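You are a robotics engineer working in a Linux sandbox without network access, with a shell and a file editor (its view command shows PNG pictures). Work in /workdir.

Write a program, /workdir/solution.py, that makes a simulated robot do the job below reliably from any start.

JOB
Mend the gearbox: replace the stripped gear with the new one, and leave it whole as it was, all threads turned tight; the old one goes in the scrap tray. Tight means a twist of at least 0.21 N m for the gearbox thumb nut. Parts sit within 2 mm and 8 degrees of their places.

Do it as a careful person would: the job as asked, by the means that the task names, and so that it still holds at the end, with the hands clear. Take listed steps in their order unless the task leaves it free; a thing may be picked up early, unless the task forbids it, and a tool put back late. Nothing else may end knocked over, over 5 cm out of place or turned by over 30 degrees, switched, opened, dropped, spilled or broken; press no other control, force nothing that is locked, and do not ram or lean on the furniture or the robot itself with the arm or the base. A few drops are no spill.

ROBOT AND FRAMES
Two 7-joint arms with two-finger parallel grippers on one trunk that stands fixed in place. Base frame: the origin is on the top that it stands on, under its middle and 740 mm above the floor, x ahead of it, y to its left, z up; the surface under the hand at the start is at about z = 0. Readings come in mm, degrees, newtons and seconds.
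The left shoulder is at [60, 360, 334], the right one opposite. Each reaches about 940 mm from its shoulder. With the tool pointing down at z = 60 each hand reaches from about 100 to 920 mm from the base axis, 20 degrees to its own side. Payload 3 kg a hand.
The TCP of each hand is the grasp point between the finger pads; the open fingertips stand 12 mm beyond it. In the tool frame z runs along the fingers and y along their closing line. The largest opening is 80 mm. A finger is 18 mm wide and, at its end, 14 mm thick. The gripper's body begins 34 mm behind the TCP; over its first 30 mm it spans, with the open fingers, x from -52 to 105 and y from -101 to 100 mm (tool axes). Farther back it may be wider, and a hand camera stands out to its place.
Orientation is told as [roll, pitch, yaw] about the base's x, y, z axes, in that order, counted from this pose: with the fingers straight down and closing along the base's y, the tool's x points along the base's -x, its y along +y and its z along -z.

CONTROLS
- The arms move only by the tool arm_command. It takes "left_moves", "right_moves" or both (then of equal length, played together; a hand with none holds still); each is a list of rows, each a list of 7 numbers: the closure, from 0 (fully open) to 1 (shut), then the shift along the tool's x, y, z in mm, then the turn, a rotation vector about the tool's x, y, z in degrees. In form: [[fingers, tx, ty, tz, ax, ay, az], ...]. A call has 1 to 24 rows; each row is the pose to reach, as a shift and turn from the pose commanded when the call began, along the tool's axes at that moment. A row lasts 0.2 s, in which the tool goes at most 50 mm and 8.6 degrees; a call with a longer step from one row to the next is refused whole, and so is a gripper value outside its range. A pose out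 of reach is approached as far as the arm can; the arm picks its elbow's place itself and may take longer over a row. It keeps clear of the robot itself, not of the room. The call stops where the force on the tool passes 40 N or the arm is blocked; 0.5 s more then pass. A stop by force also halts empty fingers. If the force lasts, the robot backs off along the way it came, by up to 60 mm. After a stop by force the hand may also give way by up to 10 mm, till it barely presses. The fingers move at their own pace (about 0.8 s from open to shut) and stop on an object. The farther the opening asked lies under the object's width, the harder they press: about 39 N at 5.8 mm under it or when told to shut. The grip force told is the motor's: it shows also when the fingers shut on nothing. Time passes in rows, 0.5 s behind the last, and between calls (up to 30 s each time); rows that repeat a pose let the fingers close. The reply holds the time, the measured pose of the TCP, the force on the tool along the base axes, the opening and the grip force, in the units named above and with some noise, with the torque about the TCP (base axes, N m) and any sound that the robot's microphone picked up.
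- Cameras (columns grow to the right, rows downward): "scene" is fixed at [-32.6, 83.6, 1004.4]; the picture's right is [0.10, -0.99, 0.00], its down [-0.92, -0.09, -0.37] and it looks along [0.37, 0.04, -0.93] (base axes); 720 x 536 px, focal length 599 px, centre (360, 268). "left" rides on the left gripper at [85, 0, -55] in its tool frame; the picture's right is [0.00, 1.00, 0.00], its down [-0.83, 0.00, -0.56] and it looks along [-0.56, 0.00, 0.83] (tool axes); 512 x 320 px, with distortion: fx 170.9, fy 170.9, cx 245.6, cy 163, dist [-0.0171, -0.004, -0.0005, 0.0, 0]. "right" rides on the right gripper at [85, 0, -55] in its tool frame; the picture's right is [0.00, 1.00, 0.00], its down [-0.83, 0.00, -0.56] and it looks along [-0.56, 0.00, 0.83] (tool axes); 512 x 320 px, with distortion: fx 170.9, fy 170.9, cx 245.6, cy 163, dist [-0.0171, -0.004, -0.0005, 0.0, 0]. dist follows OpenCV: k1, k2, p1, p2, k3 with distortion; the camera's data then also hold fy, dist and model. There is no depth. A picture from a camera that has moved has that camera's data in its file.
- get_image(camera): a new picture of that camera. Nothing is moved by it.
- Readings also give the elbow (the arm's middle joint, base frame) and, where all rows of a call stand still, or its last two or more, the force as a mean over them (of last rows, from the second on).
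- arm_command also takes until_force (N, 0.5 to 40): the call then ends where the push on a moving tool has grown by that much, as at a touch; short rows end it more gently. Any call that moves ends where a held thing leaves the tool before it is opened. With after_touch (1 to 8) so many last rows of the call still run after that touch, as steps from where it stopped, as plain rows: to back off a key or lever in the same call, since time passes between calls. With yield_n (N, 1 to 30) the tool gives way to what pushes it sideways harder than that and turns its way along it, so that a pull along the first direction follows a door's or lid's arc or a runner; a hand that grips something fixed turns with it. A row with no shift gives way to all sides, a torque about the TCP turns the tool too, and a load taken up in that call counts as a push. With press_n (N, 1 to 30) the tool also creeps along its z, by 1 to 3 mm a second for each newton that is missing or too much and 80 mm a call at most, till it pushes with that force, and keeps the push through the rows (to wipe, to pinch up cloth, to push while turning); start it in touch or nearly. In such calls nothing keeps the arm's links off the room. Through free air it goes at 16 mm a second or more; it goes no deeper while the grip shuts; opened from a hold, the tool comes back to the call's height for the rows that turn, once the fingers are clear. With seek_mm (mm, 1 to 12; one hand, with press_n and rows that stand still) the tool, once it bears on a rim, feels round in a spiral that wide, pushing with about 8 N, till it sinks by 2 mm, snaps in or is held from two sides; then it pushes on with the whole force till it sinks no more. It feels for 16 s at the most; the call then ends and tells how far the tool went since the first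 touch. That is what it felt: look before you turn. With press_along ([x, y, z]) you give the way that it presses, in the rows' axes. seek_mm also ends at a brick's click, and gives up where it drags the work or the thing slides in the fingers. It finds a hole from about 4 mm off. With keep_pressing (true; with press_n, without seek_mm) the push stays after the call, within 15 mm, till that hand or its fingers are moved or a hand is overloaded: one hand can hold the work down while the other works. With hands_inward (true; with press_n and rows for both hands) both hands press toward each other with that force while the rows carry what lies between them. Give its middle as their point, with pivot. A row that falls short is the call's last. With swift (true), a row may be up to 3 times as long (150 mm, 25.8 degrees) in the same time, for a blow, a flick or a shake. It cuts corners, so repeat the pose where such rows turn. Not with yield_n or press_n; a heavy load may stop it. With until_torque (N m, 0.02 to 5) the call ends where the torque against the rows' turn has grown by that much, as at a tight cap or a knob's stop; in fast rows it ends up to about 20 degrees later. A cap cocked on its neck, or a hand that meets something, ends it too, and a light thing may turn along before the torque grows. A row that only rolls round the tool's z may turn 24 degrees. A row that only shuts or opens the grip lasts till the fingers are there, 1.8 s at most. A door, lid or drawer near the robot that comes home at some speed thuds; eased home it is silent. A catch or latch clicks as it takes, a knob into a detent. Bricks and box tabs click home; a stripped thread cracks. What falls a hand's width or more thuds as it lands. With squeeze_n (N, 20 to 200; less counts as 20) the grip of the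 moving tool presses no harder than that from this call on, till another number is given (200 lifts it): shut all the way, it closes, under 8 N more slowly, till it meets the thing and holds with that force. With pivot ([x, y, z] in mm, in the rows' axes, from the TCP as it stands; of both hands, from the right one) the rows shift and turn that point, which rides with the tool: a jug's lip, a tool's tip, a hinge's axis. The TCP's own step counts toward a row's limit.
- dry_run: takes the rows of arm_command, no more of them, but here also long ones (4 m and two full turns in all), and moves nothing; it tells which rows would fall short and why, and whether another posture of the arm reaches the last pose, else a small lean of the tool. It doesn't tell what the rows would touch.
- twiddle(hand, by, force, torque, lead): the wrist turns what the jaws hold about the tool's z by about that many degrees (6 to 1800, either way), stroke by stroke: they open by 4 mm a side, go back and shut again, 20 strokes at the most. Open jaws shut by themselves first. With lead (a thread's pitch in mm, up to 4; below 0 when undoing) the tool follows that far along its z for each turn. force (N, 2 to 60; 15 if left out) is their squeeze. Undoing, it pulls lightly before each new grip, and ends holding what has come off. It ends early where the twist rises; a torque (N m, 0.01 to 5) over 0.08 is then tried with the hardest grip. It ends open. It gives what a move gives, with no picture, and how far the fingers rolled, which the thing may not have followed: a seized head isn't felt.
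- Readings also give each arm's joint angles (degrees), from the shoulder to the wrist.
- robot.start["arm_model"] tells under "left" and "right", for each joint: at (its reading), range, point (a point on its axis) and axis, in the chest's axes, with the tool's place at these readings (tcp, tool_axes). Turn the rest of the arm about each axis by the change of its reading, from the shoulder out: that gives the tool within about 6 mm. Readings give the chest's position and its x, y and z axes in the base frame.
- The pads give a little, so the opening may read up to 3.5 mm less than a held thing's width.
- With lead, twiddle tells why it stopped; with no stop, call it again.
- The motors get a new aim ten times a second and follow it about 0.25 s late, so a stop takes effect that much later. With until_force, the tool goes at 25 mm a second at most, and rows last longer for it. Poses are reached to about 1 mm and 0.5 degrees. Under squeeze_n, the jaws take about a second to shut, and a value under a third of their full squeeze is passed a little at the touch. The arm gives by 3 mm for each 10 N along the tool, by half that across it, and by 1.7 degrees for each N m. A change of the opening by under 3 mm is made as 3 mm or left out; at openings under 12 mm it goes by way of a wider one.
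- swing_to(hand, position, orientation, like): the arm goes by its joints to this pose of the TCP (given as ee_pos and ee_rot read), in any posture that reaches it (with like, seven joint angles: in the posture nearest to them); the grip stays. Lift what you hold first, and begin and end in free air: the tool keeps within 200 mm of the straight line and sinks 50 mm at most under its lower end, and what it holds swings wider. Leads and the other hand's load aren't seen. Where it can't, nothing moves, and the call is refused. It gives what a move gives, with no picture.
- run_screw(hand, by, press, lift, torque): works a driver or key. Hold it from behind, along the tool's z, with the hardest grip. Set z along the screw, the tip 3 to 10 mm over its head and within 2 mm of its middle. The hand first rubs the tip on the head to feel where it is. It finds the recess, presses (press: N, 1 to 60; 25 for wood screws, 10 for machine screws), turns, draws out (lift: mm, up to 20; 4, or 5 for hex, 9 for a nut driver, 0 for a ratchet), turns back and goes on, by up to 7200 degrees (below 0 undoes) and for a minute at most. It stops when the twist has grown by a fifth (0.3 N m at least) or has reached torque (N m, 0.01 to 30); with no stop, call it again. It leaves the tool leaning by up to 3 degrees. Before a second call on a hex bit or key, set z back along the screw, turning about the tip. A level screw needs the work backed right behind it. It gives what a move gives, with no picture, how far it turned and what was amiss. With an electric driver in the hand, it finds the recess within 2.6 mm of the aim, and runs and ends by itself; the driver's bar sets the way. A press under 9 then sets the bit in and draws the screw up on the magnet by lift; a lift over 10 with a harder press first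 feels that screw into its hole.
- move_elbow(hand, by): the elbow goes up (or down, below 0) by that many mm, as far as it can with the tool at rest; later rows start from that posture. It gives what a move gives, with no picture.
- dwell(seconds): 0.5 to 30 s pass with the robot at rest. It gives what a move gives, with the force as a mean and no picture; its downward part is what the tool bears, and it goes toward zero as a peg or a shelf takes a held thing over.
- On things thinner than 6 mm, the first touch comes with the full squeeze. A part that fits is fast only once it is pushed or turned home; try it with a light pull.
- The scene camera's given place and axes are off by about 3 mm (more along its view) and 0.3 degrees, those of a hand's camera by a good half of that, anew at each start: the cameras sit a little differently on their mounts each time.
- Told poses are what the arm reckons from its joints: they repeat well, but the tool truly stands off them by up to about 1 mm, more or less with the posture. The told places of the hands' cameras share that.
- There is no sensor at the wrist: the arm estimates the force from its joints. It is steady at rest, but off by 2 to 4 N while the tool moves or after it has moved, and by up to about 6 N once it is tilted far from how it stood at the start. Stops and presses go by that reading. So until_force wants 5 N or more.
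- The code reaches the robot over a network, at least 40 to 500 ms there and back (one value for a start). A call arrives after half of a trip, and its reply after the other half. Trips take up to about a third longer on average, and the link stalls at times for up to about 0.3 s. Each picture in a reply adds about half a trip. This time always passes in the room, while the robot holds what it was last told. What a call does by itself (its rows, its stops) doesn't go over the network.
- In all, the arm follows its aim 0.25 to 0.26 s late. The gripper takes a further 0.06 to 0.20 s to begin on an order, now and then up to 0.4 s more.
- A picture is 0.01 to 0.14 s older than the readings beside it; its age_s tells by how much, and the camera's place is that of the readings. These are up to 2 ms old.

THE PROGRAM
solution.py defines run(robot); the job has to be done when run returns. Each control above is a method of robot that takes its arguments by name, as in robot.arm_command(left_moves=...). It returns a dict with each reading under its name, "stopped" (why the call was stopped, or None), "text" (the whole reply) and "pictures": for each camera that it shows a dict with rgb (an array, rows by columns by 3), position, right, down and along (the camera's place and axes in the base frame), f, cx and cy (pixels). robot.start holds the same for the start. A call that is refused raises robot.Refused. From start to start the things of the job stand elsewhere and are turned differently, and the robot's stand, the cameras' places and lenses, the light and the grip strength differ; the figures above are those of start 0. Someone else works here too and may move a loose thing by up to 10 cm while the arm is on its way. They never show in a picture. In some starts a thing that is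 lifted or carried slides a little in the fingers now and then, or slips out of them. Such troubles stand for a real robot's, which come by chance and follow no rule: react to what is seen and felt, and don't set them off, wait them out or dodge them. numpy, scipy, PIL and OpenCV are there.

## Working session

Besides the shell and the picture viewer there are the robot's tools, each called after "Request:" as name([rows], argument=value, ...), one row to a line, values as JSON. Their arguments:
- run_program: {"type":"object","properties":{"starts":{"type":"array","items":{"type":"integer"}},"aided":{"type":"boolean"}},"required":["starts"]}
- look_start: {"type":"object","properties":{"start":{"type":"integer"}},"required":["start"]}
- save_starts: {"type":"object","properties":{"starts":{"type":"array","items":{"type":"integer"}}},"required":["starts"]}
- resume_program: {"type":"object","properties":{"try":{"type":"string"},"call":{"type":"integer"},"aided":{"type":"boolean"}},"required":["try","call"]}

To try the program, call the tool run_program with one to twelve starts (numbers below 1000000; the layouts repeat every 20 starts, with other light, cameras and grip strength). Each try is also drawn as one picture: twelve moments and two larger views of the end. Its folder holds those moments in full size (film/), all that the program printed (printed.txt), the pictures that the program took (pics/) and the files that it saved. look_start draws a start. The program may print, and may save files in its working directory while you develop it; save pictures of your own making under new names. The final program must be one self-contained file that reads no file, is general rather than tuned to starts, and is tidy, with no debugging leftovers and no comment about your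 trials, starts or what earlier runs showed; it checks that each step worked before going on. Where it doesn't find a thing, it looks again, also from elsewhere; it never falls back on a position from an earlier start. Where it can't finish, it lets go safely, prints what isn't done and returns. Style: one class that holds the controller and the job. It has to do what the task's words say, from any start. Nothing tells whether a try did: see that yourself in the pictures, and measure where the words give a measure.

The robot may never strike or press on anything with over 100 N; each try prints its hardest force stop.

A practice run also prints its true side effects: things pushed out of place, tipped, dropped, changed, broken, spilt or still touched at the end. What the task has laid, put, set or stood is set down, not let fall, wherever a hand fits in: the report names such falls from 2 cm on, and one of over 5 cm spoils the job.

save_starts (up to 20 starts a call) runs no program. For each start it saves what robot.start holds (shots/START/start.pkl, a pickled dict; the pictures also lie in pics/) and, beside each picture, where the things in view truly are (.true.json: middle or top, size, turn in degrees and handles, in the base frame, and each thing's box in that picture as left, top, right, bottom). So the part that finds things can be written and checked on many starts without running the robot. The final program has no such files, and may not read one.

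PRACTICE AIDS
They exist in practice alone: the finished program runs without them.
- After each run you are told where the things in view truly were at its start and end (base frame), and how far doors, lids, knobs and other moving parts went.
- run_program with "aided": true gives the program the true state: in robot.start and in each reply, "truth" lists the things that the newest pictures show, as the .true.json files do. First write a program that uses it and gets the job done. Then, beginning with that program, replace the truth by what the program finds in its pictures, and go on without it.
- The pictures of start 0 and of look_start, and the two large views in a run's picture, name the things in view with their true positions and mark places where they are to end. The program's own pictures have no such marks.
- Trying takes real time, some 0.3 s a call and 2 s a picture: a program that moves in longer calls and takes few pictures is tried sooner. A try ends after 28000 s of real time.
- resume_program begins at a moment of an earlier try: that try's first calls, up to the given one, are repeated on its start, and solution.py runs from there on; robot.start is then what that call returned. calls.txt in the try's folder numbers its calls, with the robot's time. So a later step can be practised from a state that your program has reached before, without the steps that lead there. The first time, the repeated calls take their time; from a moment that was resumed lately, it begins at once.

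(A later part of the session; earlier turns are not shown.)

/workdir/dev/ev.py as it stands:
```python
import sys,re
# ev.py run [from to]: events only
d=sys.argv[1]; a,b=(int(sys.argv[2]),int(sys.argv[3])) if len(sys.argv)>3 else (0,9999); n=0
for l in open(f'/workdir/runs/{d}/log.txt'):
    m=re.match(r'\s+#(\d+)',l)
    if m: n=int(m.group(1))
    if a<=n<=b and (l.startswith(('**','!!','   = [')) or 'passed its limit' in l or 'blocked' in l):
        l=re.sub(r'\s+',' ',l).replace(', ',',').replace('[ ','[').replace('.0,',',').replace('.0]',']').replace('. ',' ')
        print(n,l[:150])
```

```bash
cd /workdir/dev; python ev.py 020_start0 40 460 | cut -c1-120; echo; python ev.py 020_start2 40 220| cut -c1-120
```

```text
49 ** DROP thumb nut [31 -88.5] 45 
52 !! MISHAP the thumb nut has slipped out of the fingers 
65  = [286.9 -65.7 13.1] yaw -176.2 tilt 176.4 mid [286.9 -65.3 6.1] TRUE [([287,-65,7],180)] 
65  = [287 -65.7 13.4] turn 41 lean [-8 0.] play 14 w 28 bonus -439 strain 4 of 2112 
73  #73 t173 r n11 {'until_force': 8} [286.3 -65.5 13.6] [0,-8,104.6] F [-0.3,-0.4,0.9] Tz -0.01 w 42.1 Ey -224 stopped 
75  = [330 220 17.8] turn -2 lean [12 0.] play 8 w 27 bonus -525 strain 0 of 5520 
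76 !! MISHAP the thumb nut has slipped out of the fingers 
91  = [456.3 204.2 12.6] yaw 3.4 tilt 89.4 mid [462.9 202 12.7] TRUE [([461,201,14],90)] 
91  = [464 201.6 16.6] turn -85 lean [-12 -0.] play 14 w 28 bonus -291 strain 27 of 2612 
97 !! MISHAP the fingers met something beside the thumb nut 
104  = [457.2 204.8 12.5] yaw 1.6 tilt 85.6 mid [463.7 202.3 13.1] TRUE [([462,202,14],90)] 
104  = [463.2 202.5 21.9] turn -87 lean [-16 -0.] play 14 w 28 bonus -301 strain 34 of 2592 
110 !! MISHAP the fingers met something beside the thumb nut 
117  = [456.9 206.2 12.2] yaw 0.2 tilt 87.4 mid [463.6 204.1 12.5] TRUE [([462,204,14],90)] 
117  = [458.8 205.6 18.1] turn 96 lean [52 0.] play 14 w 28 bonus -377 strain 174 of 2600 
123 !! MISHAP the fingers met something beside the thumb nut 
130  = [456.6 205.4 13 ] yaw 0.1 tilt 88.5 mid [463.3 203.3 13.1] TRUE [([462,204,14],90)] 
130  = [462.9 203.5 21.9] turn -83 lean [-16 0.] play 14 w 28 bonus -307 strain 30 of 2612 
135 !! MISHAP the fingers met something beside the thumb nut 
142  = [457.1 207.1 12.7] yaw 0.5 tilt 88.9 mid [463.8 204.9 12.8] TRUE [([462,204,14],90)] 
142  = [465.7 204.3 16.9] turn -84 lean [0 0.] play 14 w 28 bonus -266 strain 22 of 2612 
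147 !! MISHAP the fingers met something beside the thumb nut 
154  = [457.3 207 12 ] yaw 7.4 tilt 87.5 mid [464 204.9 12.3] TRUE [([462,204,14],90)] 
154  = [459.5 206.3 18.4] turn 95 lean [48 -0.] play 14 w 28 bonus -369 strain 153 of 2600 
163  = [430 -320 21.6] turn -63 lean [44 0.] play 8 w 26 bonus -328 strain 42 of 4080 
175  = [430.9 -322.1 13 ] yaw 156.0 tilt 93.0 mid [426.1 -317.1 12.6] TRUE [([425,-317,14],90)] 
175  = [424.3 -315.3 16.5] turn -65 lean [-8 0.] play 14 w 28 bonus -258 strain 5 of 2600 
183  = [430 -320 15.6] turn -63 lean [44 0.] play 8 w 26 bonus -177 strain 42 of 3120 
194  = [434.6 -323.3 -1 ] yaw 151.7 tilt 3.9 mid [434.2 -323.6 6 ] TRUE [([433,-323,7],0)] 
196  = [255.1 62.5 62.7] yaw 89.9 tilt 0.0 mid [255.1 62.5 66.7] TRUE [([255,62,66],0)] 
196  = [255.1 62.5 74.7] turn -77 lean [-0 0.] play 4.5 w 26 bonus 150 strain 15 of 2 
205 ** DROP bridge bar [-85.7 46.6] 20 
208 !! MISHAP the bridge bar has slipped out of the fingers 
215  = [171.6 73 -0.2] yaw 176.2 tilt 1.2 mid [171.7 73.1 3.8] TRUE [([172,73,4],0)] 
217  = [255 62.2 40.3] yaw 89.9 tilt 0.0 mid [255 62.2 51.3] TRUE [([256,62,51],0)] 
217  = [255 62.2 64.3] turn 43 lean [-0 -0.] play 7 w 24 bonus 0 strain 3 of 24 
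227 ** DROP stripped gear [90.9 189.9] 0 
230 !! MISHAP the stripped gear has slipped out of the fingers 
245  = [362.5 202.5 28.6] yaw 2.7 tilt 124.6 mid [367.3 194.9 22.4] TRUE [([364,202,11],180)] 
245  = [370.7 187.5 36.2] turn -41 lean [-3.5 30 ] play 14 w 22 bonus -301 strain 112 of 2600 
254 !! MISHAP the fingers did not close well on the stripped gear 
262  = [359 209.9 26.3] yaw -15.7 tilt 126.1 mid [362.6 201.8 19.8] TRUE [([359,209,11],180)] 
262  = [359.1 209.5 31.6] turn 40 lean [24 -0.] play 14 w 52 bonus -398 strain 16 of 2600 
272  = [297.5 322.5 36.8] turn -8 lean [32 0.] play 7 w 50 bonus -354 strain 1 of 432 
273 !! MISHAP the hand did not get where it was sent 
273  = [290 220 32.5] turn -5 lean [28 0.] play 7 w 50 bonus -411 strain 1 of 4320 
283  = [291.5 216.7 10.3] yaw -80.8 tilt 27.7 mid [290.7 221.7 20 ] TRUE [([289,216,11],180)] 
283  = [289.7 227.7 31.5] turn 19 lean [27.7 -0.2] play 14 w 24 bonus 0 strain 9 of 2588 
287 !! MISHAP the stripped gear is no longer where it was 
294  = [291.1 208.2 19.6] yaw -64.1 tilt 138.8 mid [287.9 214.7 11.3] TRUE [([289,216,11],180)] 
294  = [289.3 211.9 19.7] turn 36 lean [12 0.] play 14 w 52 bonus -342 strain 5 of 2484 
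303  = [300 325 33.7] turn 67 lean [-20 0.] play 7 w 51 bonus -320 strain 19 of 288 
314  = [293.4 335.6 25.7] yaw 173.9 tilt 173.4 mid [293 334.4 14.7] TRUE [([290,332,15],180)] 
350  = [354.7 -263.4 28.4] yaw -6.6 tilt 160.7 mid [352.9 -260.3 18.1] TRUE [([250,-165,15],0)] 
350  = [353.6 -261.5 32.7] turn 16 lean [-4 0.] play 14 w 52 bonus -411 strain 1 of 2352 
356 !! MISHAP the fingers did not close well on the new gear 
397 !! MISHAP the hand did not get where it was sent 
402 !! MISHAP the hand did not get where it was sent 
405 !! MISHAP the hand did not get where it was sent 
452 !! MISHAP the hand did not get where it was sent 
457 !! MISHAP the hand did not get where it was sent 

50 ** DROP thumb nut [33.1 71.6] 0 
51 !! MISHAP the thumb nut has slipped out of the fingers 
64  = [309.4 16.5 14 ] yaw 98.7 tilt 179.1 mid [309.4 16.4 7 ] TRUE [([310,16,7],180)] 
64  = [309.4 17.2 15.4] turn 21 lean [12 0.] play 14 w 28 bonus -426 strain 3 of 2112 
74 !! MISHAP the thumb nut has slipped out of the fingers 
82  = [308.7 13.5 13.8] yaw 14.4 tilt 176.3 mid [309 13.9 6.8] TRUE [([310,14,7],180)] 
82  = [309.1 14.8 14.5] turn 22 lean [12 0.] play 14 w 28 bonus -418 strain 3 of 2112 
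91  = [210 80 20.3] turn -68 lean [0 -24.] play 8 w 27 bonus -442 strain 12 of 4560 
102  = [213.5 72.5 14 ] yaw 135.1 tilt 177.6 mid [213.5 72.2 7 ] TRUE [] 
102  = [212.1 72.9 16 ] turn 67 lean [24 0.] play 14 w 28 bonus -401 strain 25 of 2112 
109  = [210 80 22.1] turn -83 lean [-20 0.] play 8 w 26 bonus -402 strain 37 of 3600 
110 !! MISHAP the thumb nut has slipped out of the fingers 
117  = [219.6 97.3 13.8] yaw -76.4 tilt 178.7 mid [219.7 97.2 6.8] TRUE [([220,97,7],180)] 
117  = [218.3 98 16.1] turn 67 lean [24 0.] play 14 w 28 bonus -402 strain 25 of 2112 
124  = [190 80 22.7] turn 49 lean [-12 0.] play 8 w 27 bonus -430 strain 7 of 3600 
135  = [182.1 89.8 13.5] yaw 115.3 tilt 178.7 mid [182 89.8 6.5] TRUE [([183,90,7],180)] 
135  = [181.4 90 14.3] turn 63 lean [8 0.] play 14 w 28 bonus -430 strain 6 of 2112 
142  = [210 80 18.9] turn -68 lean [0 -24.] play 8 w 26 bonus -458 strain 12 of 5280 
153  = [213.4 72.4 13.4] yaw 112.5 tilt 177.8 mid [213.2 72.6 6.4] TRUE [([214,73,7],180)] 
153  = [211.8 73.5 15.5] turn 67 lean [24 0.] play 14 w 28 bonus -396 strain 25 of 2112 
160  = [210 80 22.2] turn -83 lean [-20 0.] play 8 w 27 bonus -394 strain 37 of 3360 
172  = [223.5 80.5 13.5] yaw 175.9 tilt 178.4 mid [223.5 80.7 6.5] TRUE [] 
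172  = [221.9 81.7 16 ] turn 68 lean [28 -0.] play 14 w 28 bonus -391 strain 33 of 2112 
180  = [190 80 22.8] turn 49 lean [-12 0.] play 8 w 27 bonus -413 strain 7 of 2880 
191  = [181 89 13.4] yaw 80.2 tilt 178.5 mid [180.9 89 6.4] TRUE [([182,89,7],180)] 
191  = [182.2 89.3 15.4] turn -72 lean [20 -0.] play 14 w 28 bonus -411 strain 20 of 2112 
198  = [210 80 21.4] turn -68 lean [0 -24.] play 8 w 27 bonus -441 strain 12 of 4080 
209  = [216.1 72.4 13.7] yaw -140.9 tilt 176.4 mid [216.1 72.8 6.7] TRUE [([217,73,7],180)] 
209  = [214.6 73.7 15.5] turn 68 lean [24 0.] play 14 w 28 bonus -396 strain 26 of 2112 
216  = [210 80 22.3] turn -83 lean [-20 0.] play 8 w 27 bonus -393 strain 37 of 2880 
```

```bash
cd /workdir/dev && python ev.py 020_start5 40 440 | cut -c1-120; echo; python ev.py 020_start13 130 400| cut -c1-120
```

```text
49 ** DROP thumb nut [5 119.8] 0 
52 !! MISHAP the thumb nut has slipped out of the fingers 
59  = [309.7 137.3 0.6] yaw -158.9 tilt 1.8 mid [309.5 137.5 7.6] TRUE [([309,138,7],0)] 
61  = [304.7 11.7 63.8] yaw 90.2 tilt 0.0 mid [304.7 11.7 67.8] TRUE [([305,12,66],0)] 
61  = [304.7 11.7 75.8] turn -68 lean [0 -0.] play 4.5 w 26 bonus 150 strain 6 of 2 
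70 ** DROP bridge bar [85.5 -114.6] 20 
73 !! MISHAP the bridge bar has slipped out of the fingers 
80  = [383.3 -112.7 8.3] yaw 173.5 tilt 8.7 mid [383.1 -112.1 12.2] TRUE [([383,-112,11],8)] 
82  = [305.2 12.4 40.9] yaw 90.6 tilt 0.0 mid [305.2 12.4 51.9] TRUE [([306,12,51],0)] 
82  = [305.2 12.4 64.9] turn 52 lean [-0 0.] play 7 w 24 bonus 0 strain 3 of 24 
93 ** DROP stripped gear [30.7 27.6] 20 
96 !! MISHAP the stripped gear has slipped out of the fingers 
109  = [412.4 107.9 1.8] yaw 118.0 tilt 0.8 mid [412.5 108.1 12.8] TRUE [([411,109,11],0)] 
109  = [412.6 108.2 25.8] turn -37 lean [0.7 -0.5] play 14 w 24 bonus 0 strain 2 of 2160 
118 ** DROP stripped gear [-119.2 110.5] 45 
119 !! MISHAP the hand did not get where it was sent 
119  = [190 160 24.] turn 2 lean [0 0.] play 7 w 23 bonus 10 strain 0 of 240 
129  = [198.2 158.5 22.6] yaw -173.5 tilt 143.3 mid [195.1 152.7 13.8] TRUE [([190,160,11],0)] 
129  = [196.7 155.6 22.6] turn 155 lean [4 0.] play 14 w 52 bonus -367 strain 61 of 2452 
142  = [362.5 225 31.7] turn -75 lean [-12 0.] play 7 w 23 bonus -382 strain 16 of 288 
169 !! MISHAP the stripped gear is not to be seen 
183  = [370 226.9 5.9] yaw 0.8 tilt 8.6 mid [370.4 228.5 16.7] TRUE [([367,224,15],0)] 
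238 !! MISHAP the new gear was not found 
260 !! MISHAP the hand did not get where it was sent 
306 !! MISHAP the hand did not get where it was sent 
317 !! MISHAP the hand did not get where it was sent 
367 !! MISHAP the new gear was not found 
420  = [472.4 103.6 26.2] yaw -3.4 tilt 105.0 mid [481.1 109.6 23.3] TRUE [([300,-215,15],0)] 
420  = [475.9 106 28.9] turn -26 lean [-8 0.] play 14 w 52 bonus -314 strain 16 of 2816 
423 !! MISHAP the hand did not get where it was sent 
436  = [483.9 7.4 29.5] yaw -10.2 tilt 109.4 mid [493.2 12.1 25.8] TRUE [([300,-215,15],0)] 
436  = [487.6 9.3 31.8] turn -26 lean [-8 0.] play 14 w 52 bonus -323 strain 16 of 2768 

131  = [392.5 137.5 29.9] turn -68 lean [-12 0.] play 7 w 44 bonus -461 strain 14 of 480 
142  = [398.7 139.2 4 ] yaw -59.4 tilt 1.0 mid [398.7 139 15 ] TRUE [([399,137,15],0)] 
152  = [343.3 -334.3 3.5] yaw 5.3 tilt 0.3 mid [343.3 -334.3 14.5] TRUE [([343,-334,15],0)] 
152  = [343.3 -334.2 27.5] turn -5 lean [-0.3 0.2] play 14 w 24 bonus 0 strain 0 of 2160 
162 ** DROP new gear [-19.3 -25.2] 0 
165 !! MISHAP the new gear has slipped out of the fingers 
180  = [291.2 44.9 13.9] yaw 4.6 tilt 13.0 mid [290.4 42.5 24.6] TRUE [([292,49,11],180)] 
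180  = [289.5 39.7 37.3] turn -34 lean [12.9 1.6] play 14 w 24 bonus 0 strain 6 of 2592 
184 !! MISHAP the new gear is no longer where it was 
191  = [293.4 47.2 33.6] yaw -45.0 tilt 151.0 mid [289.1 50.3 24 ] TRUE [([292,49,11],180)] 
191  = [288.9 50.4 37.7] turn 29 lean [-20 0.] play 14 w 52 bonus -360 strain 105 of 2504 
197 !! MISHAP the fingers did not close well on the new gear 
205  = [290.9 55.9 20.9] yaw -117.6 tilt 145.1 mid [292.9 49.9 11.9] TRUE [([292,49,11],180)] 
205  = [292 52.5 25.8] turn -7 lean [4 0.] play 14 w 52 bonus -380 strain 0 of 2452 
215  = [350 -220 33.7] turn -165 lean [-32 0.] play 7 w 51 bonus -319 strain 66 of 2880 
228  = [338.9 -200.4 12.2] yaw 79.2 tilt 20.1 mid [336.1 -197.9 22.5] TRUE [([341,-203,11],180)] 
228  = [338.3 -199.8 20.8] turn 35 lean [12 0.] play 14 w 52 bonus -152 strain 3 of 2532 
232 !! MISHAP the new gear is no longer where it was 
239  = [343.8 -209.4 23.2] yaw -159.7 tilt 167.0 mid [342.2 -211.3 12.5] TRUE [([341,-203,11],180)] 
239  = [339.9 -213.9 26 ] turn -54 lean [32 -0.] play 14 w 52 bonus -368 strain 34 of 2352 
247  = [350 -220 33.7] turn -165 lean [-32 0.] play 7 w 50 bonus -301 strain 66 of 2880 
259  = [334.4 -194.5 13 ] yaw 115.3 tilt 28.8 mid [329.1 -194.4 22.6] TRUE [([337,-196,11],180)] 
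259  = [322.8 -194.2 34 ] turn -153 lean [18.8 -21 ] play 14 w 24 bonus 0 strain 137 of 2588 
263 !! MISHAP the new gear is no longer where it was 
271  = [336.8 -194.8 14.9] yaw 102.2 tilt 32.7 mid [338.2 -189.1 24.2] TRUE [([337,-196,11],180)] 
271  = [336.7 -195.2 27.6] turn -29 lean [20 -0.] play 14 w 52 bonus -203 strain 8 of 2640 
275 !! MISHAP the new gear is no longer where it was 
282  = [336.3 -194.5 13.7] yaw 102.5 tilt 30.9 mid [338.1 -189.1 23.2] TRUE [([337,-196,11],180)] 
282  = [340.3 -182.8 34.3] turn -153 lean [14.2 26.8] play 14 w 24 bonus 0 strain 193 of 2636 
285 !! MISHAP the hand did not get where it was sent 
291  = [337.2 -195 14.8] yaw 102.4 tilt 33.0 mid [338.4 -189.1 24 ] TRUE [([337,-196,11],180)] 
291  = [337.3 -194.6 22.2] turn -26 lean [36 0.] play 14 w 52 bonus -226 strain 19 of 2640 
295 !! MISHAP the new gear is no longer where it was 
302  = [336.4 -194.8 14.2] yaw 102.6 tilt 32.8 mid [338.3 -189.2 23.5] TRUE [([337,-196,11],180)] 
302  = [340.5 -182.5 34.4] turn -168 lean [21.9 23.1] play 14 w 24 bonus 0 strain 211 of 2640 
305 !! MISHAP the hand did not get where it was sent 
311  = [335.8 -205.3 21.7] yaw -136.6 tilt 177.6 mid [335.5 -204.9 10.7] TRUE [([337,-196,11],180)] 
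311  = [336.2 -207.2 20.1] turn 1 lean [32 0.] play 14 w 52 bonus -388 strain 1 of 2256 
318  = [350 -220 28.5] turn -90 lean [-28 0.] play 7 w 50 bonus -358 strain 55 of 2880 
329  = [328.8 -234.8 23 ] yaw 29.2 tilt 177.6 mid [329.3 -234.9 12 ] TRUE [([329,-226,11],180)] 
329  = [330.1 -236.7 21.3] turn 18 lean [32 -0.] play 14 w 52 bonus -381 strain 1 of 2256 
336  = [350 -220 28.3] turn -90 lean [-28 0.] play 7 w 50 bonus -348 strain 55 of 2880 
347  = [329.2 -219.2 20.8] yaw -1.8 tilt 136.9 mid [332.5 -226 12.8] TRUE [([331,-225,11],180)] 
347  = [331.6 -224.2 20.5] turn 14 lean [32 0.] play 14 w 52 bonus -298 strain 1 of 2484 
354  = [350 -220 30.] turn -90 lean [-28 0.] play 7 w 51 bonus -223 strain 55 of 2880 
365  = [325.1 -225.7 13.4] yaw -123.3 tilt 37.8 mid [328 -219.7 22.1] TRUE [([326,-226,11],180)] 
365  = [325.3 -225.2 26 ] turn -38 lean [16 -0.] play 14 w 52 bonus -206 strain 8 of 2592 
373  = [390 -180 13.6] turn -19 lean [48 0.] play 7 w 50 bonus -9 strain 21 of 3120 
378 !! MISHAP something is in the way where the new gear was to lie 
378  = [370 -200 22.] turn 13 lean [32 0.] play 7 w 50 bonus -57 strain 1 of 3120 
383  = [350 -220 22.] turn 15 lean [32 0.] play 7 w 50 bonus -57 strain 1 of 3120 
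394  = [322.1 -200.9 9.4] yaw -60.7 tilt 20.9 mid [319.7 -204 19.6] TRUE [] 
394  = [316.8 -207.6 31.8] turn 2 lean [12.6 16.3] play 14 w 24 bonus 0 strain 13 of 2532 
398 !! MISHAP the new gear is no longer where it was 
```

```bash
cd /workdir/dev; wc -l core.py job.py; cat core.py
```

```text
  518 core.py
  760 job.py
 1278 total
"""Mends the gearbox: its stripped gear goes in the scrap tray, the new one takes its place.

Things are found by colour in the hand cameras' pictures and then measured by laying the edges of
their known shapes on the edges seen. Lengths are in mm and angles in degrees.
"""
from collections import namedtuple
from dataclasses import dataclass, replace
from functools import partial
from itertools import product

import cv2
import numpy as np
from scipy import ndimage
from scipy.spatial.transform import Rotation


# ---------------------------------------------------------------- geometry

Pose = namedtuple("Pose", "p R")
UP = np.array([0.0, 0.0, 1.0])
TOOL_DOWN = np.diag([-1.0, 1.0, -1.0])


def turn(vector):
    return Rotation.from_rotvec(vector, degrees=True).as_matrix()


def turn_vector(R):
    return Rotation.from_matrix(R).as_rotvec(degrees=True)


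def heading(R):
    return np.degrees(np.arctan2(R[1, 0] - R[0, 1], R[0, 0] + R[1, 1]))


def bearing(vector):
    return np.degrees(np.arctan2(vector[1], vector[0]))


def tilt(pose):
    return np.degrees(np.arccos(np.clip(pose.R[2, 2], -1, 1)))


def direction(angle):
    return np.stack([np.cos(np.radians(angle)), np.sin(np.radians(angle))], -1)


def wrap(angle, period=360.0):
    return (angle + period / 2) % period - period / 2


def at_height(xy, z):
    return np.concatenate([xy, np.full((*np.shape(xy)[:-1], 1), float(z))], -1)


def upright(xy, z, yaw=0.0):
    return Pose(at_height(xy, z), turn(yaw * UP))


def pointing_down(xy, z, yaw=0.0, lean=(0, 0)):
    """A tool pose; lean is its roll and its pitch, which raises the camera's side."""
    return Pose(at_height(xy, z), Rotation.from_euler("ZXY", [yaw, *lean], degrees=True).as_matrix() @ TOOL_DOWN)


def raised(pose, by):
    return Pose(pose.p + by * UP, pose.R)


def spun(pose, by):
    return Pose(pose.p, pose.R @ turn(by * UP))


def compose(a, b):
    return Pose(a.p + a.R @ b.p, a.R @ b.R)


def inverse(pose):
    return Pose(-pose.p @ pose.R, pose.R.T)


def to_base(pose, points):
    return points @ pose.R.T + pose.p


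def to_local(pose, points):
    return (points - pose.p) @ pose.R


def apart(a, b):
    return np.linalg.norm(a.p[:2] - b.p[:2])


def gap(a, b):
    """The distance and the angle between two poses."""
    return np.linalg.norm(b.p - a.p), np.linalg.norm(turn_vector(a.R.T @ b.R))


def between(a, b, share):
    return Pose(a.p + share * (b.p - a.p), a.R @ turn(share * turn_vector(a.R.T @ b.R)))


def away_from(centre, xy, radius):
    return centre + (xy - centre) * max(radius / np.linalg.norm(xy - centre), 1)


# ---------------------------------------------------------------- the things of the job

# An upright block with rounded corners. edges names what is traced of its top face: "none", "all",
# "far" (where no side shows), "bright" (lighter than its surround) or "hole" (darker).
# The face itself lies higher than these edges by crown.
Solid = namedtuple("Solid", "x y half_x half_y corner bottom top edges teeth phase crown", defaults=("none", 0, 0, 0))
# Points at one height that show a colour (weight above 0) or must not show it (below 0).
Mark = namedtuple("Mark", "colour weight xy z")


@dataclass(frozen=True, eq=False)
class Thing:
    name: str
    solids: list
    marks: list
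    period: float       # the turn that leaves it looking the same
    width: float = 0    # between the fingers
    play: float = 0     # by which they open beyond that on the gearbox
    depth: float = 0    # of its foot under the grasp point
    seat: float = 0     # height of its foot in the whole gearbox


def disc(x, y, radius, bottom, top, edges="none", teeth=0):
    return Solid(x, y, radius, radius, radius, bottom, top, edges, teeth)


def ring(radius, x=0.0):
    return [x, 0] + radius * direction(np.arange(0, 360, 30))


def frame(half_x, half_y, x=0.0):
    return [x, 0] + np.array([[i, j] for i in (-1, -0.5, 0, 0.5, 1) for j in (-1, -0.5, 0, 0.5, 1)
                              if 1 in (abs(i), abs(j))]) * [half_x, half_y]


def tray(half_x, half_y, top):
    return ([Solid(0, 0, half_x, half_y, 0, 0, 1, crown=TRAY_FLOOR - 1)]
            + [Solid(side * (half_x - 2), 0, 2, half_y, 0, 0, top) for side in (1, -1)]
            + [Solid(0, side * (half_y - 2), half_x, 2, 0, 0, top) for side in (1, -1)])


def gear(name, colour, edges):
    solids = [disc(0, 0, 11.8, 10, 22, "all"), disc(0, 0, 4.1, 0, 22, "hole"), disc(0, 0, 26, 0, 10, edges, 24)]
    marks = [Mark(colour, 0.3, ring(8), 22), Mark(colour, 0.7, ring(19), 10), Mark(colour, -0.7, ring(34), 10)]
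    return Thing(name, solids, marks, 15, width=24, play=7, depth=24, seat=40)


STUD_TOP, THREAD_START, LEAD, TRAY_FLOOR = 83.0, 78.0, 1.25, 4.0
BODY = Solid(-12, 0, 85, 50, 2, 0, 36, "far", crown=2)
PINION = disc(38, 0, 16, 40, 50, "bright", 14)
PLATFORM = disc(-52, 0, 30, 40, 50, "none", 28)
CORK = disc(-52, 0, 19, 65, 67, "bright")
GEARBOX = Thing(
    "gearbox",
    [BODY, PINION, PLATFORM, CORK, disc(-52, 0, 21, 60, 66), disc(-52, 0, 3, 66, 74),
     disc(0, 0, 4, 36, STUD_TOP)] + [disc(0, y, radius, 36, top) for y in (38, -38) for radius, top in ((6, 62), (3, 73))],
    [Mark("warm", 0.35, ring(14, -52), 67), Mark("warm", 0.2, ring(9, 38), 50), Mark("dark", 0.45, frame(79, 44, -12), 36),
     Mark("mat", -0.3, frame(79, 44, -12), 36), Mark("warm", -0.2, ring(27, -52), 55),
     Mark("pale", -0.4, frame(100, 65, -12), 20)], 360)
SCRAP_TRAY = Thing("scrap tray", tray(65, 65, 30),
                   [Mark("red", 1, frame(56, 56), 30), Mark("red", -0.7, frame(74, 74), 30)], 90)
SPARES_TRAY = Thing("spares tray", tray(90, 100, 12),
                    [Mark("pale", 1, frame(80, 90), 8), Mark("pale", -1, frame(100, 110), 8)], 180)
NUT = Thing("thumb nut", [disc(0, 0, 8, 0, 4, "all"), disc(0, 0, 4.3, 0, 14, "hole"), disc(0, 0, 13.9, 4, 14, "all")],
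            [Mark("brass", 1, ring(9), 14), Mark("brass", -0.8, ring(21), 14)], 15, width=28, play=8, depth=14.5, seat=70)
BAR = Thing("bridge bar",
            [disc(0, y, r, 0, 8, "hole") for y, r in ((-38, 3.1), (0, 4.2), (38, 3.1))] + [Solid(0, 0, 13.1, 47.2, 4.6, 0, 8, "all")],
            [Mark("blue", 1, frame(9, 43), 8), Mark("blue", -0.7, frame(19, 53), 8)], 180, width=26, play=4.5, depth=12, seat=62)
OLD_GEAR = gear("stripped gear", "brown", "all")
NEW_GEAR = gear("new gear", "white", "bright")


def outside(solid, xy):
    """Signed distance of points from a solid's outline."""
    q = np.abs(xy - [solid.x, solid.y]) - [solid.half_x, solid.half_y] + solid.corner
    return np.linalg.norm(np.maximum(q, 0), axis=-1) + np.minimum(q.max(-1), 0) - solid.corner


def outline(solid):
    """Points along a solid's outline, with their outward normals."""
    if solid.teeth:
        angles = solid.phase + 360 / solid.teeth * np.arange(solid.teeth)
        tooth = [(0, 0, 0), (1.4, 1.2, 68), (1.4, -1.2, -68), (2.8, 1.6, 68), (2.8, -1.6, -68)]
        points = [(solid.corner - drop) * direction(angles) + aside * direction(angles + 90) for drop, aside, _ in tooth]
        return np.concatenate(points) + [solid.x, solid.y], np.concatenate([direction(angles + a) for _, _, a in tooth])
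    points, angles, bend = [], [], int(solid.corner)
    corners = (np.array([solid.half_x, solid.half_y]) - solid.corner) * [[1, 1], [-1, 1], [-1, -1], [1, -1]]
    for k in range(4):
        side = corners[(k + 1) % 4] - corners[k]
        straight = int(np.linalg.norm(side) / 3)
        points += [corners[k]] * bend + [corners[k] + side * (i + 0.5) / straight for i in range(straight)]
        angles += [90 * (k + (i + 0.5) / bend) for i in range(bend)] + [90 * (k + 1)] * straight
    normals = direction(np.array(angles))
    return np.array(points) + solid.corner * normals + [solid.x, solid.y], normals


def skin(part):
    """Points round the faces of a part."""
    return np.concatenate([at_height(outline(solid._replace(teeth=0))[0][::2], z)
                           for solid in part.solids if solid.edges != "hole" for z in (solid.bottom, solid.top)])


def facets(part, count=250):
    """Points scattered evenly over a part, with their outward normals."""
    def distance(points):
        xy, z = points[..., :2], points[..., 2]
        solids = [np.maximum(outside(solid, xy), np.maximum(solid.bottom - z, z - solid.top))
                  for solid in part.solids if solid.edges != "hole"]
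        return np.max([np.min(solids, 0)] + [-outside(solid, xy) for solid in part.solids if solid.edges == "hole"], 0)

    points = np.random.default_rng(0).uniform(skin(part).min(0) - 1, skin(part).max(0) + 1, (40 * count, 3))
    points = points[np.abs(distance(points) + 0.7) < 0.4][:count]
    return points, distance(points[:, None] + np.eye(3) / 2) - distance(points[:, None] - np.eye(3) / 2)


def rim_centre(part):
    """The middle of a part's widest solid, which is its last."""
    return (part.solids[-1].bottom + part.solids[-1].top) / 2 * UP


def turned_over(part, place):
    """The pose that leaves a part's rim where it is, the other way up."""
    return compose(place, Pose(2 * rim_centre(part), turn([0, 180, 0])))


def lowest(part, place):
    return to_base(place, skin(part))[:, 2].min()


def two_faced(part):
    """A part with the edges of its undersides too, which show when it lies askew."""
    return replace(part, solids=[solid._replace(bottom=solid.top, top=solid.bottom) for solid in part.solids] + part.solids)


def hidden(bodies, points, eye, margin=1.5):
    """Which points are covered, as seen from eye, by any of the bodies (pairs of a pose and solids)."""
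    covered = np.zeros(points.shape[:-1], bool)
    for pose, solids in bodies:
        local, source = to_local(pose, points), to_local(pose, eye)
        rise = source[2] - local[..., 2] + 1e-6
        for solid in solids:
            if solid.edges != "hole":
                z = np.linspace(solid.bottom, solid.top, 7).reshape(-1, *[1] * rise.ndim)
                share = (z - local[..., 2]) / rise
                crossing = local[..., :2] + (source - local)[..., :2] * share[..., None]
                covered |= ((share * np.abs(rise) > 0.5) & (share < 1) & (outside(solid, crossing) < margin)).any(0)
    return covered


def clearance(bodies, points):
    """The distance of each point from the nearest of the bodies, which count as filled down to the table."""
    least = np.full(points.shape[:-1], np.inf)
    for pose, solids in bodies:
        local = to_local(pose, points)
        for solid in solids:
            least = np.minimum(least, np.maximum(outside(solid, local[..., :2]), local[..., 2] - solid.top - solid.crown))
    return least


# ---------------------------------------------------------------- pictures

FINGER = [(13, -1, 16), (-7, -1, 19), (-26, 10, 38)]  # along the tool's z: inner and outer face
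MAT_RGB = np.array([0.36, 0.50, 0.47])
CELL = 2.5


def camera(view, mount=None):
    """Place and axes (rows: right, down, along) of a picture's camera, corrected by its mounting error."""
    mount = view["mount"] if mount is None else mount
    return view["position"] + mount[:3] @ view["axes"], turn(mount[3:]).T @ view["axes"]


def project(view, points, mount=None):
    place, axes = camera(view, mount)
    local = (points - place) @ axes.T
    x, y = np.moveaxis(np.clip(local[..., :2] / np.maximum(local[..., 2:], 1.0), -2.2, 2.2), -1, 0)
    k1, k2, p1, p2, k3 = view.get("dist", np.zeros(5))
    r2 = np.minimum(x * x + y * y, 4.5)
    radial = 1 + r2 * (k1 + r2 * (k2 + r2 * k3))
    u = x * radial + 2 * p1 * x * y + p2 * (r2 + 2 * x * x)
    v = y * radial + p1 * (r2 + 2 * y * y) + 2 * p2 * x * y
    return np.stack([view["f"] * u + view["cx"], view.get("fy", view["f"]) * v + view["cy"]], -1)


def sample(image, pixels):
    """Interpolated values of an image at an array of pixel positions; zero outside it."""
    if image.ndim == 3:
        return np.stack([sample(image[..., c], pixels) for c in range(image.shape[2])], -1)
    return ndimage.map_coordinates(image, [pixels[..., 1], pixels[..., 0]], order=1)


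def camera_axes(picture):
    u, _, vt = np.linalg.svd(np.array([picture["right"], picture["down"], picture["along"]], float))
    return u @ vt


def make_view(picture, tcp, rig, mount, opening):
    """A hand camera's picture, tied to the tool, with its colours sorted and the hand itself masked."""
    view = dict(picture, axes=camera_axes(picture), mount=mount)
    tool = view["tool"] = Pose(tcp, view["axes"].T @ rig.R)
    view["position"] = to_base(tool, rig.p)
    rgb = cv2.GaussianBlur(view["rgb"].astype(np.float32) / 255, (0, 0), 0.6)
    view["lab"] = cv2.cvtColor(rgb, cv2.COLOR_RGB2Lab)

    clear = view["clear"] = np.zeros(rgb.shape[:2], np.float32)
    clear[5:int(project(view, to_base(tool, -22 * UP))[1]), 5:-5] = 1
    for side in (1, -1):
        for section in zip(FINGER, FINGER[1:]):
            corners = [[x, side * (opening / 2 + y), z] for x in (-11, 11) for z, *faces in section for y in faces]
            pixels = project(view, to_base(tool, np.array(corners))).round().astype(np.int32)
            cv2.fillConvexPoly(clear, cv2.convexHull(pixels), 0)

    hue, vivid, _ = cv2.split(cv2.cvtColor(rgb, cv2.COLOR_RGB2HSV))
    teal = (hue > 135) & (hue < 200) & (vivid > 0.12) & (clear > 0)
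    if teal.sum() > 2000:
        rgb = (rgb * MAT_RGB / np.median(rgb[teal], axis=0)).astype(np.float32)
    hue, vivid, light = cv2.split(cv2.cvtColor(rgb, cv2.COLOR_RGB2HSV))
    colours = dict(
        mat=(hue > 135) & (hue < 198) & (vivid > 0.13), blue=(hue > 203) & (hue < 245) & (vivid > 0.3),
        red=((hue < 13) | (hue > 345)) & (vivid > 0.5), brown=(hue > 13) & (hue < 31) & (vivid > 0.5),
        brass=(hue > 33) & (hue < 100) & (vivid > 0.42), warm=(hue > 20) & (hue < 65) & (vivid > 0.4),
        pale=(hue > 15) & (hue < 70) & (vivid < 0.42) & (light > 0.35), dark=(vivid < 0.3) & (light < 0.48),
        white=rgb.min(2).clip(0, 1))
    view.update({name: shown * clear for name, shown in colours.items()})
    return view


def plan_view(view, colour, points):
    """How much each point of a level grid shows a colour; white counts as such against its surround."""
    plan = sample(view[colour], project(view, points))
    if colour == "white":
        surround = cv2.medianBlur((plan * 255).astype(np.uint8), int(90 / CELL) | 1) / 255
        plan = np.clip((plan / np.maximum(surround, 0.3) - 1.05) / 0.12, 0, 1)
    return plan


def level_grid(middle, half_size):
    steps = [np.arange(-int(half / CELL), int(half / CELL) + 1) * CELL for half in half_size]
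    return middle + np.stack(np.meshgrid(*steps, indexing="ij"), -1)


def distance_from(region):
    """Each grid point's distance from a region, below zero inside it."""
    return CELL * (ndimage.distance_transform_edt(~region) - ndimage.distance_transform_edt(region))


def likely_places(view, thing, middle, half_size, height=0, allowed=lambda points: True):
    """The few upright poses at this height where the picture best shows a thing's colours."""
    pad = int(max(np.linalg.norm(mark.xy, axis=1).max() for mark in thing.marks) / CELL) + 1
    grid = level_grid(middle, np.add(half_size, pad * CELL))
    plans = [plan_view(view, mark.colour, at_height(grid, height + mark.z)) for mark in thing.marks]
    grid = grid[pad:-pad, pad:-pad]
    rows, columns = grid.shape[:2]
    yaws = np.arange(0, thing.period, 5 if thing.period > 15 else 15)
    scores = np.zeros((len(yaws), rows, columns), np.float32)
    for score, yaw in zip(scores, yaws):
        for plan, mark in zip(plans, thing.marks):
            cells = np.round(mark.xy @ turn(yaw * UP)[:2, :2].T / CELL).astype(int) + pad
            score += mark.weight / len(cells) * sum(plan[i:i + rows, j:j + columns] for i, j in cells)
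    scores = ndimage.gaussian_filter(scores, (0.6, 0.8, 0.8), mode=("wrap", "nearest", "nearest"))
    best, places = scores.max(0) * allowed(at_height(grid, height)), []
    while len(places) < 4 and best.max() > 0.42:
        i, j = np.unravel_index(best.argmax(), best.shape)
        places.append((best[i, j], upright(grid[i, j], height, yaws[scores[:, i, j].argmax()])))
        best[np.linalg.norm(grid - grid[i, j], axis=2) < 25] = 0
    return places


def colour_space(view, part, cells, gearbox):
    """For stacked level grids, from 1 where a picture shows a part's colour to -1 where it shows another.

    The gearbox's own wheels have like colours, so what is seen on them counts less."""
    shown = np.stack([plan_view(view, part.marks[0].colour, cells[:, :, k]) for k in range(cells.shape[2])], 2)
    trust = view["clear"].copy()
    for wheel in (PINION, PLATFORM, CORK) if part is not BAR else ():
        rim = outline(wheel._replace(teeth=0))[0]
        pixels = project(view, to_base(gearbox, np.concatenate([at_height(rim, wheel.bottom), at_height(rim, wheel.top)])))
        cv2.fillConvexPoly(trust, cv2.convexHull(pixels.round().astype(np.int32)), 0.25)
    return (2 * shown - 1) * sample(trust, project(view, cells))


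def coverage(views, part, cells, spaces):
    """A function of rim centres and turns: how much of its own colour less others the part covers in the pictures."""
    points, normals = facets(part)
    spokes = points - rim_centre(part)

    def rate(p, R):
        index = np.moveaxis(p[:, None] + spokes @ R.transpose(0, 2, 1) - cells[0, 0, 0], -1, 0) / CELL
        total = 0
        for view, space in zip(views, spaces):
            sight = camera(view)[0] - p
            facing = np.einsum("pi,pij->pj", sight / np.linalg.norm(sight, axis=1, keepdims=True), R) @ normals.T
            total += (facing.clip(0) * ndimage.map_coordinates(space, index, order=1, cval=-1)).mean(1)
        return 4 * total / len(views)

    return rate


def climb(rate, starts, count=300):
    """The best poses that are reached by random steps uphill from some of these points."""
    random = np.random.default_rng(0)
    p, R = random.choice(starts, count), turn(random.normal(0, 180, (count, 3)))
    scores = rate(p, R)
    for size in np.linspace(1, 0.1, 80):
        new_p, new_R = p + random.normal(0, 5 * size, (count, 3)), turn(random.normal(0, 20 * size, (count, 3))) @ R
        new_scores = rate(new_p, new_R)
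        better = new_scores > scores
        p[better], R[better], scores[better] = new_p[better], new_R[better], new_scores[better]
    poses = []
    while len(poses) < 10 and scores.max() > 0:
        k = scores.argmax()
        poses.append(Pose(p[k], R[k]))
        scores[(np.linalg.norm(p - p[k], axis=1) < 12) & (R[:, :, 2] @ R[k, :, 2] > 0.85)] = 0
    return poses


def traced(view, solid, pose, bodies, mount):
    """The edge points of a solid that a picture should show, and their tangents, in the thing's frame."""
    eye = camera(view, mount)[0]
    source = to_local(pose, eye)
    xy, normals = outline(solid)
    steepness = (source[2] - solid.top + 1e-6) / (solid.top - solid.bottom)
    side_shown = ((source[:2] - xy) * normals).sum(1) / abs(steepness)
    if steepness > 0:
        keep = {"far": side_shown < 0, "all": (side_shown < 0.3) | (side_shown > 2.5)}.get(solid.edges, True)
    else:
        keep = (side_shown > 2.5) & (solid.edges != "hole") & (solid.teeth == 0)
    points, beside = at_height(xy, solid.top), at_height(xy + 1.6 * normals * (steepness < 0), solid.top)
    keep = keep & (sample(view["clear"], project(view, to_base(pose, points), mount)) > 0.9)
    keep &= ~hidden(bodies, to_base(pose, beside), eye)
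    return points[keep], np.cross(UP, at_height(normals, 0))[keep]


def nearest_edges(view, pixels, normals, reach, edges):
    """Offset along each normal to the clearest edge nearby, and how far that edge is to be trusted."""
    steps = np.arange(-reach - 1.5, reach + 1.51, 0.5)
    line = pixels[:, None] + steps[None, :, None] * normals[:, None]
    tangents = normals[:, None, ::-1] * [1, -1]
    profile = sum(sample(view["lab"], line + side * tangents) for side in (-0.7, 0, 0.7)) / 3
    change = profile[:, 4:] - profile[:, :-4]
    slope = np.linalg.norm(change, axis=2)
    before, here, after, steps = slope[:, :-2], slope[:, 1:-1], slope[:, 2:], steps[3:-3]
    polarity = {"bright": -1, "hole": 1}.get(edges, 0)
    peaks = (here >= before) & (here >= after) & (polarity * change[:, 1:-1, 0] >= 0)
    best = np.arange(len(pixels)), (peaks * np.sqrt(here) * np.exp(-0.5 * (steps / reach) ** 2)).argmax(1)
    between = 0.25 * (before - after) / np.minimum(before - 2 * here + after, -1e-6)
    return steps[best[1]] + between[best].clip(-0.5, 0.5), peaks[best] * np.clip((here[best] - 2) / 6, 0, 1)


def tooth_phase(views, solid, pose, bodies, mount=None):
    """The angle at which a gear's teeth stand in its thing's frame."""
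    angles = np.arange(12 * solid.teeth) * 30 / solid.teeth
    circle = to_base(pose, at_height([solid.x, solid.y] + (solid.corner - 2.2) * direction(angles), solid.top))
    total = 0j
    for view in views:
        pixels = project(view, circle, mount)
        seen = (sample(view["clear"], pixels) > 0.9) & ~hidden(bodies, circle, camera(view, mount)[0])
        light = sample(view["lab"][..., 0], pixels)
        ripple = (light - ndimage.uniform_filter1d(light, 12, mode="wrap")) * seen
        total += ripple @ np.exp(1j * np.radians(angles) * solid.teeth)
    return np.degrees(np.angle(total)) / solid.teeth


Fit = namedtuple("Fit", "pose quality mount")


def fit(views, thing, guess, slack, others=(), mount_slack=(0,) * 6):
    """Move a thing's pose (and the camera's mounting error) until its edges lie on those in the pictures.

    slack is how far the guess may be off along and about the thing's own axes; others are the bodies
    that may cover it. The quality is the share of its edge points that were found in place."""
    spread = np.concatenate([slack, mount_slack]).clip(1e-4)
    solids, x = list(thing.solids), np.zeros(12)

    def state(x):
        return compose(guess, Pose(x[:3], turn(x[3:6]))), views[0]["mount"] + x[6:]

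    for stage, reach in enumerate((6, 4, 3, 2, 1.5, 1.5)):
        pose, mount = state(x)
        nudged = [state(x + 0.01 * nudge) for nudge in np.eye(12)]
        bodies, found = [(pose, solids), *others], []
        for i, solid in enumerate(solids):
            if solid.edges == "none" or (solid.teeth and stage < 3):
                continue
            if solid.teeth and stage == 3:
                solid = solids[i] = solid._replace(phase=tooth_phase(views, solid, pose, bodies, mount))
            for view in views:
                points, tangents = traced(view, solid, pose, bodies, mount)
                pixels = project(view, to_base(pose, points), mount)
                along = project(view, to_base(pose, points + 0.1 * tangents), mount) - pixels
                normals = along[:, ::-1] * [-1, 1] / np.linalg.norm(along, axis=1, keepdims=True).clip(1e-9)
                slopes = [((project(view, to_base(p, points), m) - pixels) * normals).sum(1) / 0.01 for p, m in nudged]
                found.append(np.column_stack([*nearest_edges(view, pixels, normals, reach, solid.edges), *slopes]))
        found = np.concatenate(found)
        offsets, trust, slopes, step = found[:, 0], found[:, 1], found[:, 2:], np.zeros(12)
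        for scale in reach * np.array([1, 0.7, 0.5, 0.4, 0.3, 0.3]):
            weight = trust / (1 + ((offsets - slopes @ step) / scale) ** 2) ** 2
            step = np.linalg.solve(slopes.T @ (weight[:, None] * slopes) + np.diag(spread ** -2.0),
                                   slopes.T @ (weight * offsets) - x / spread ** 2)
        x = x + step
    pose, mount = state(x)
    if solids[-1].teeth:
        pose = spun(pose, solids[-1].phase)
    in_place = (np.abs(offsets - slopes @ step) < 0.8) & (trust > 0.1)
    return Fit(pose, in_place.sum() / max(len(offsets), 30 * len(views)), mount)


def best_fit(fits):
    """The best of a series of fits, which is cut short at a plainly good one."""
    best = next(fits)
    while best.quality < 0.8 and (other := next(fits, None)):
        best = other if other.quality > best.quality + 0.03 else best
    return best
```

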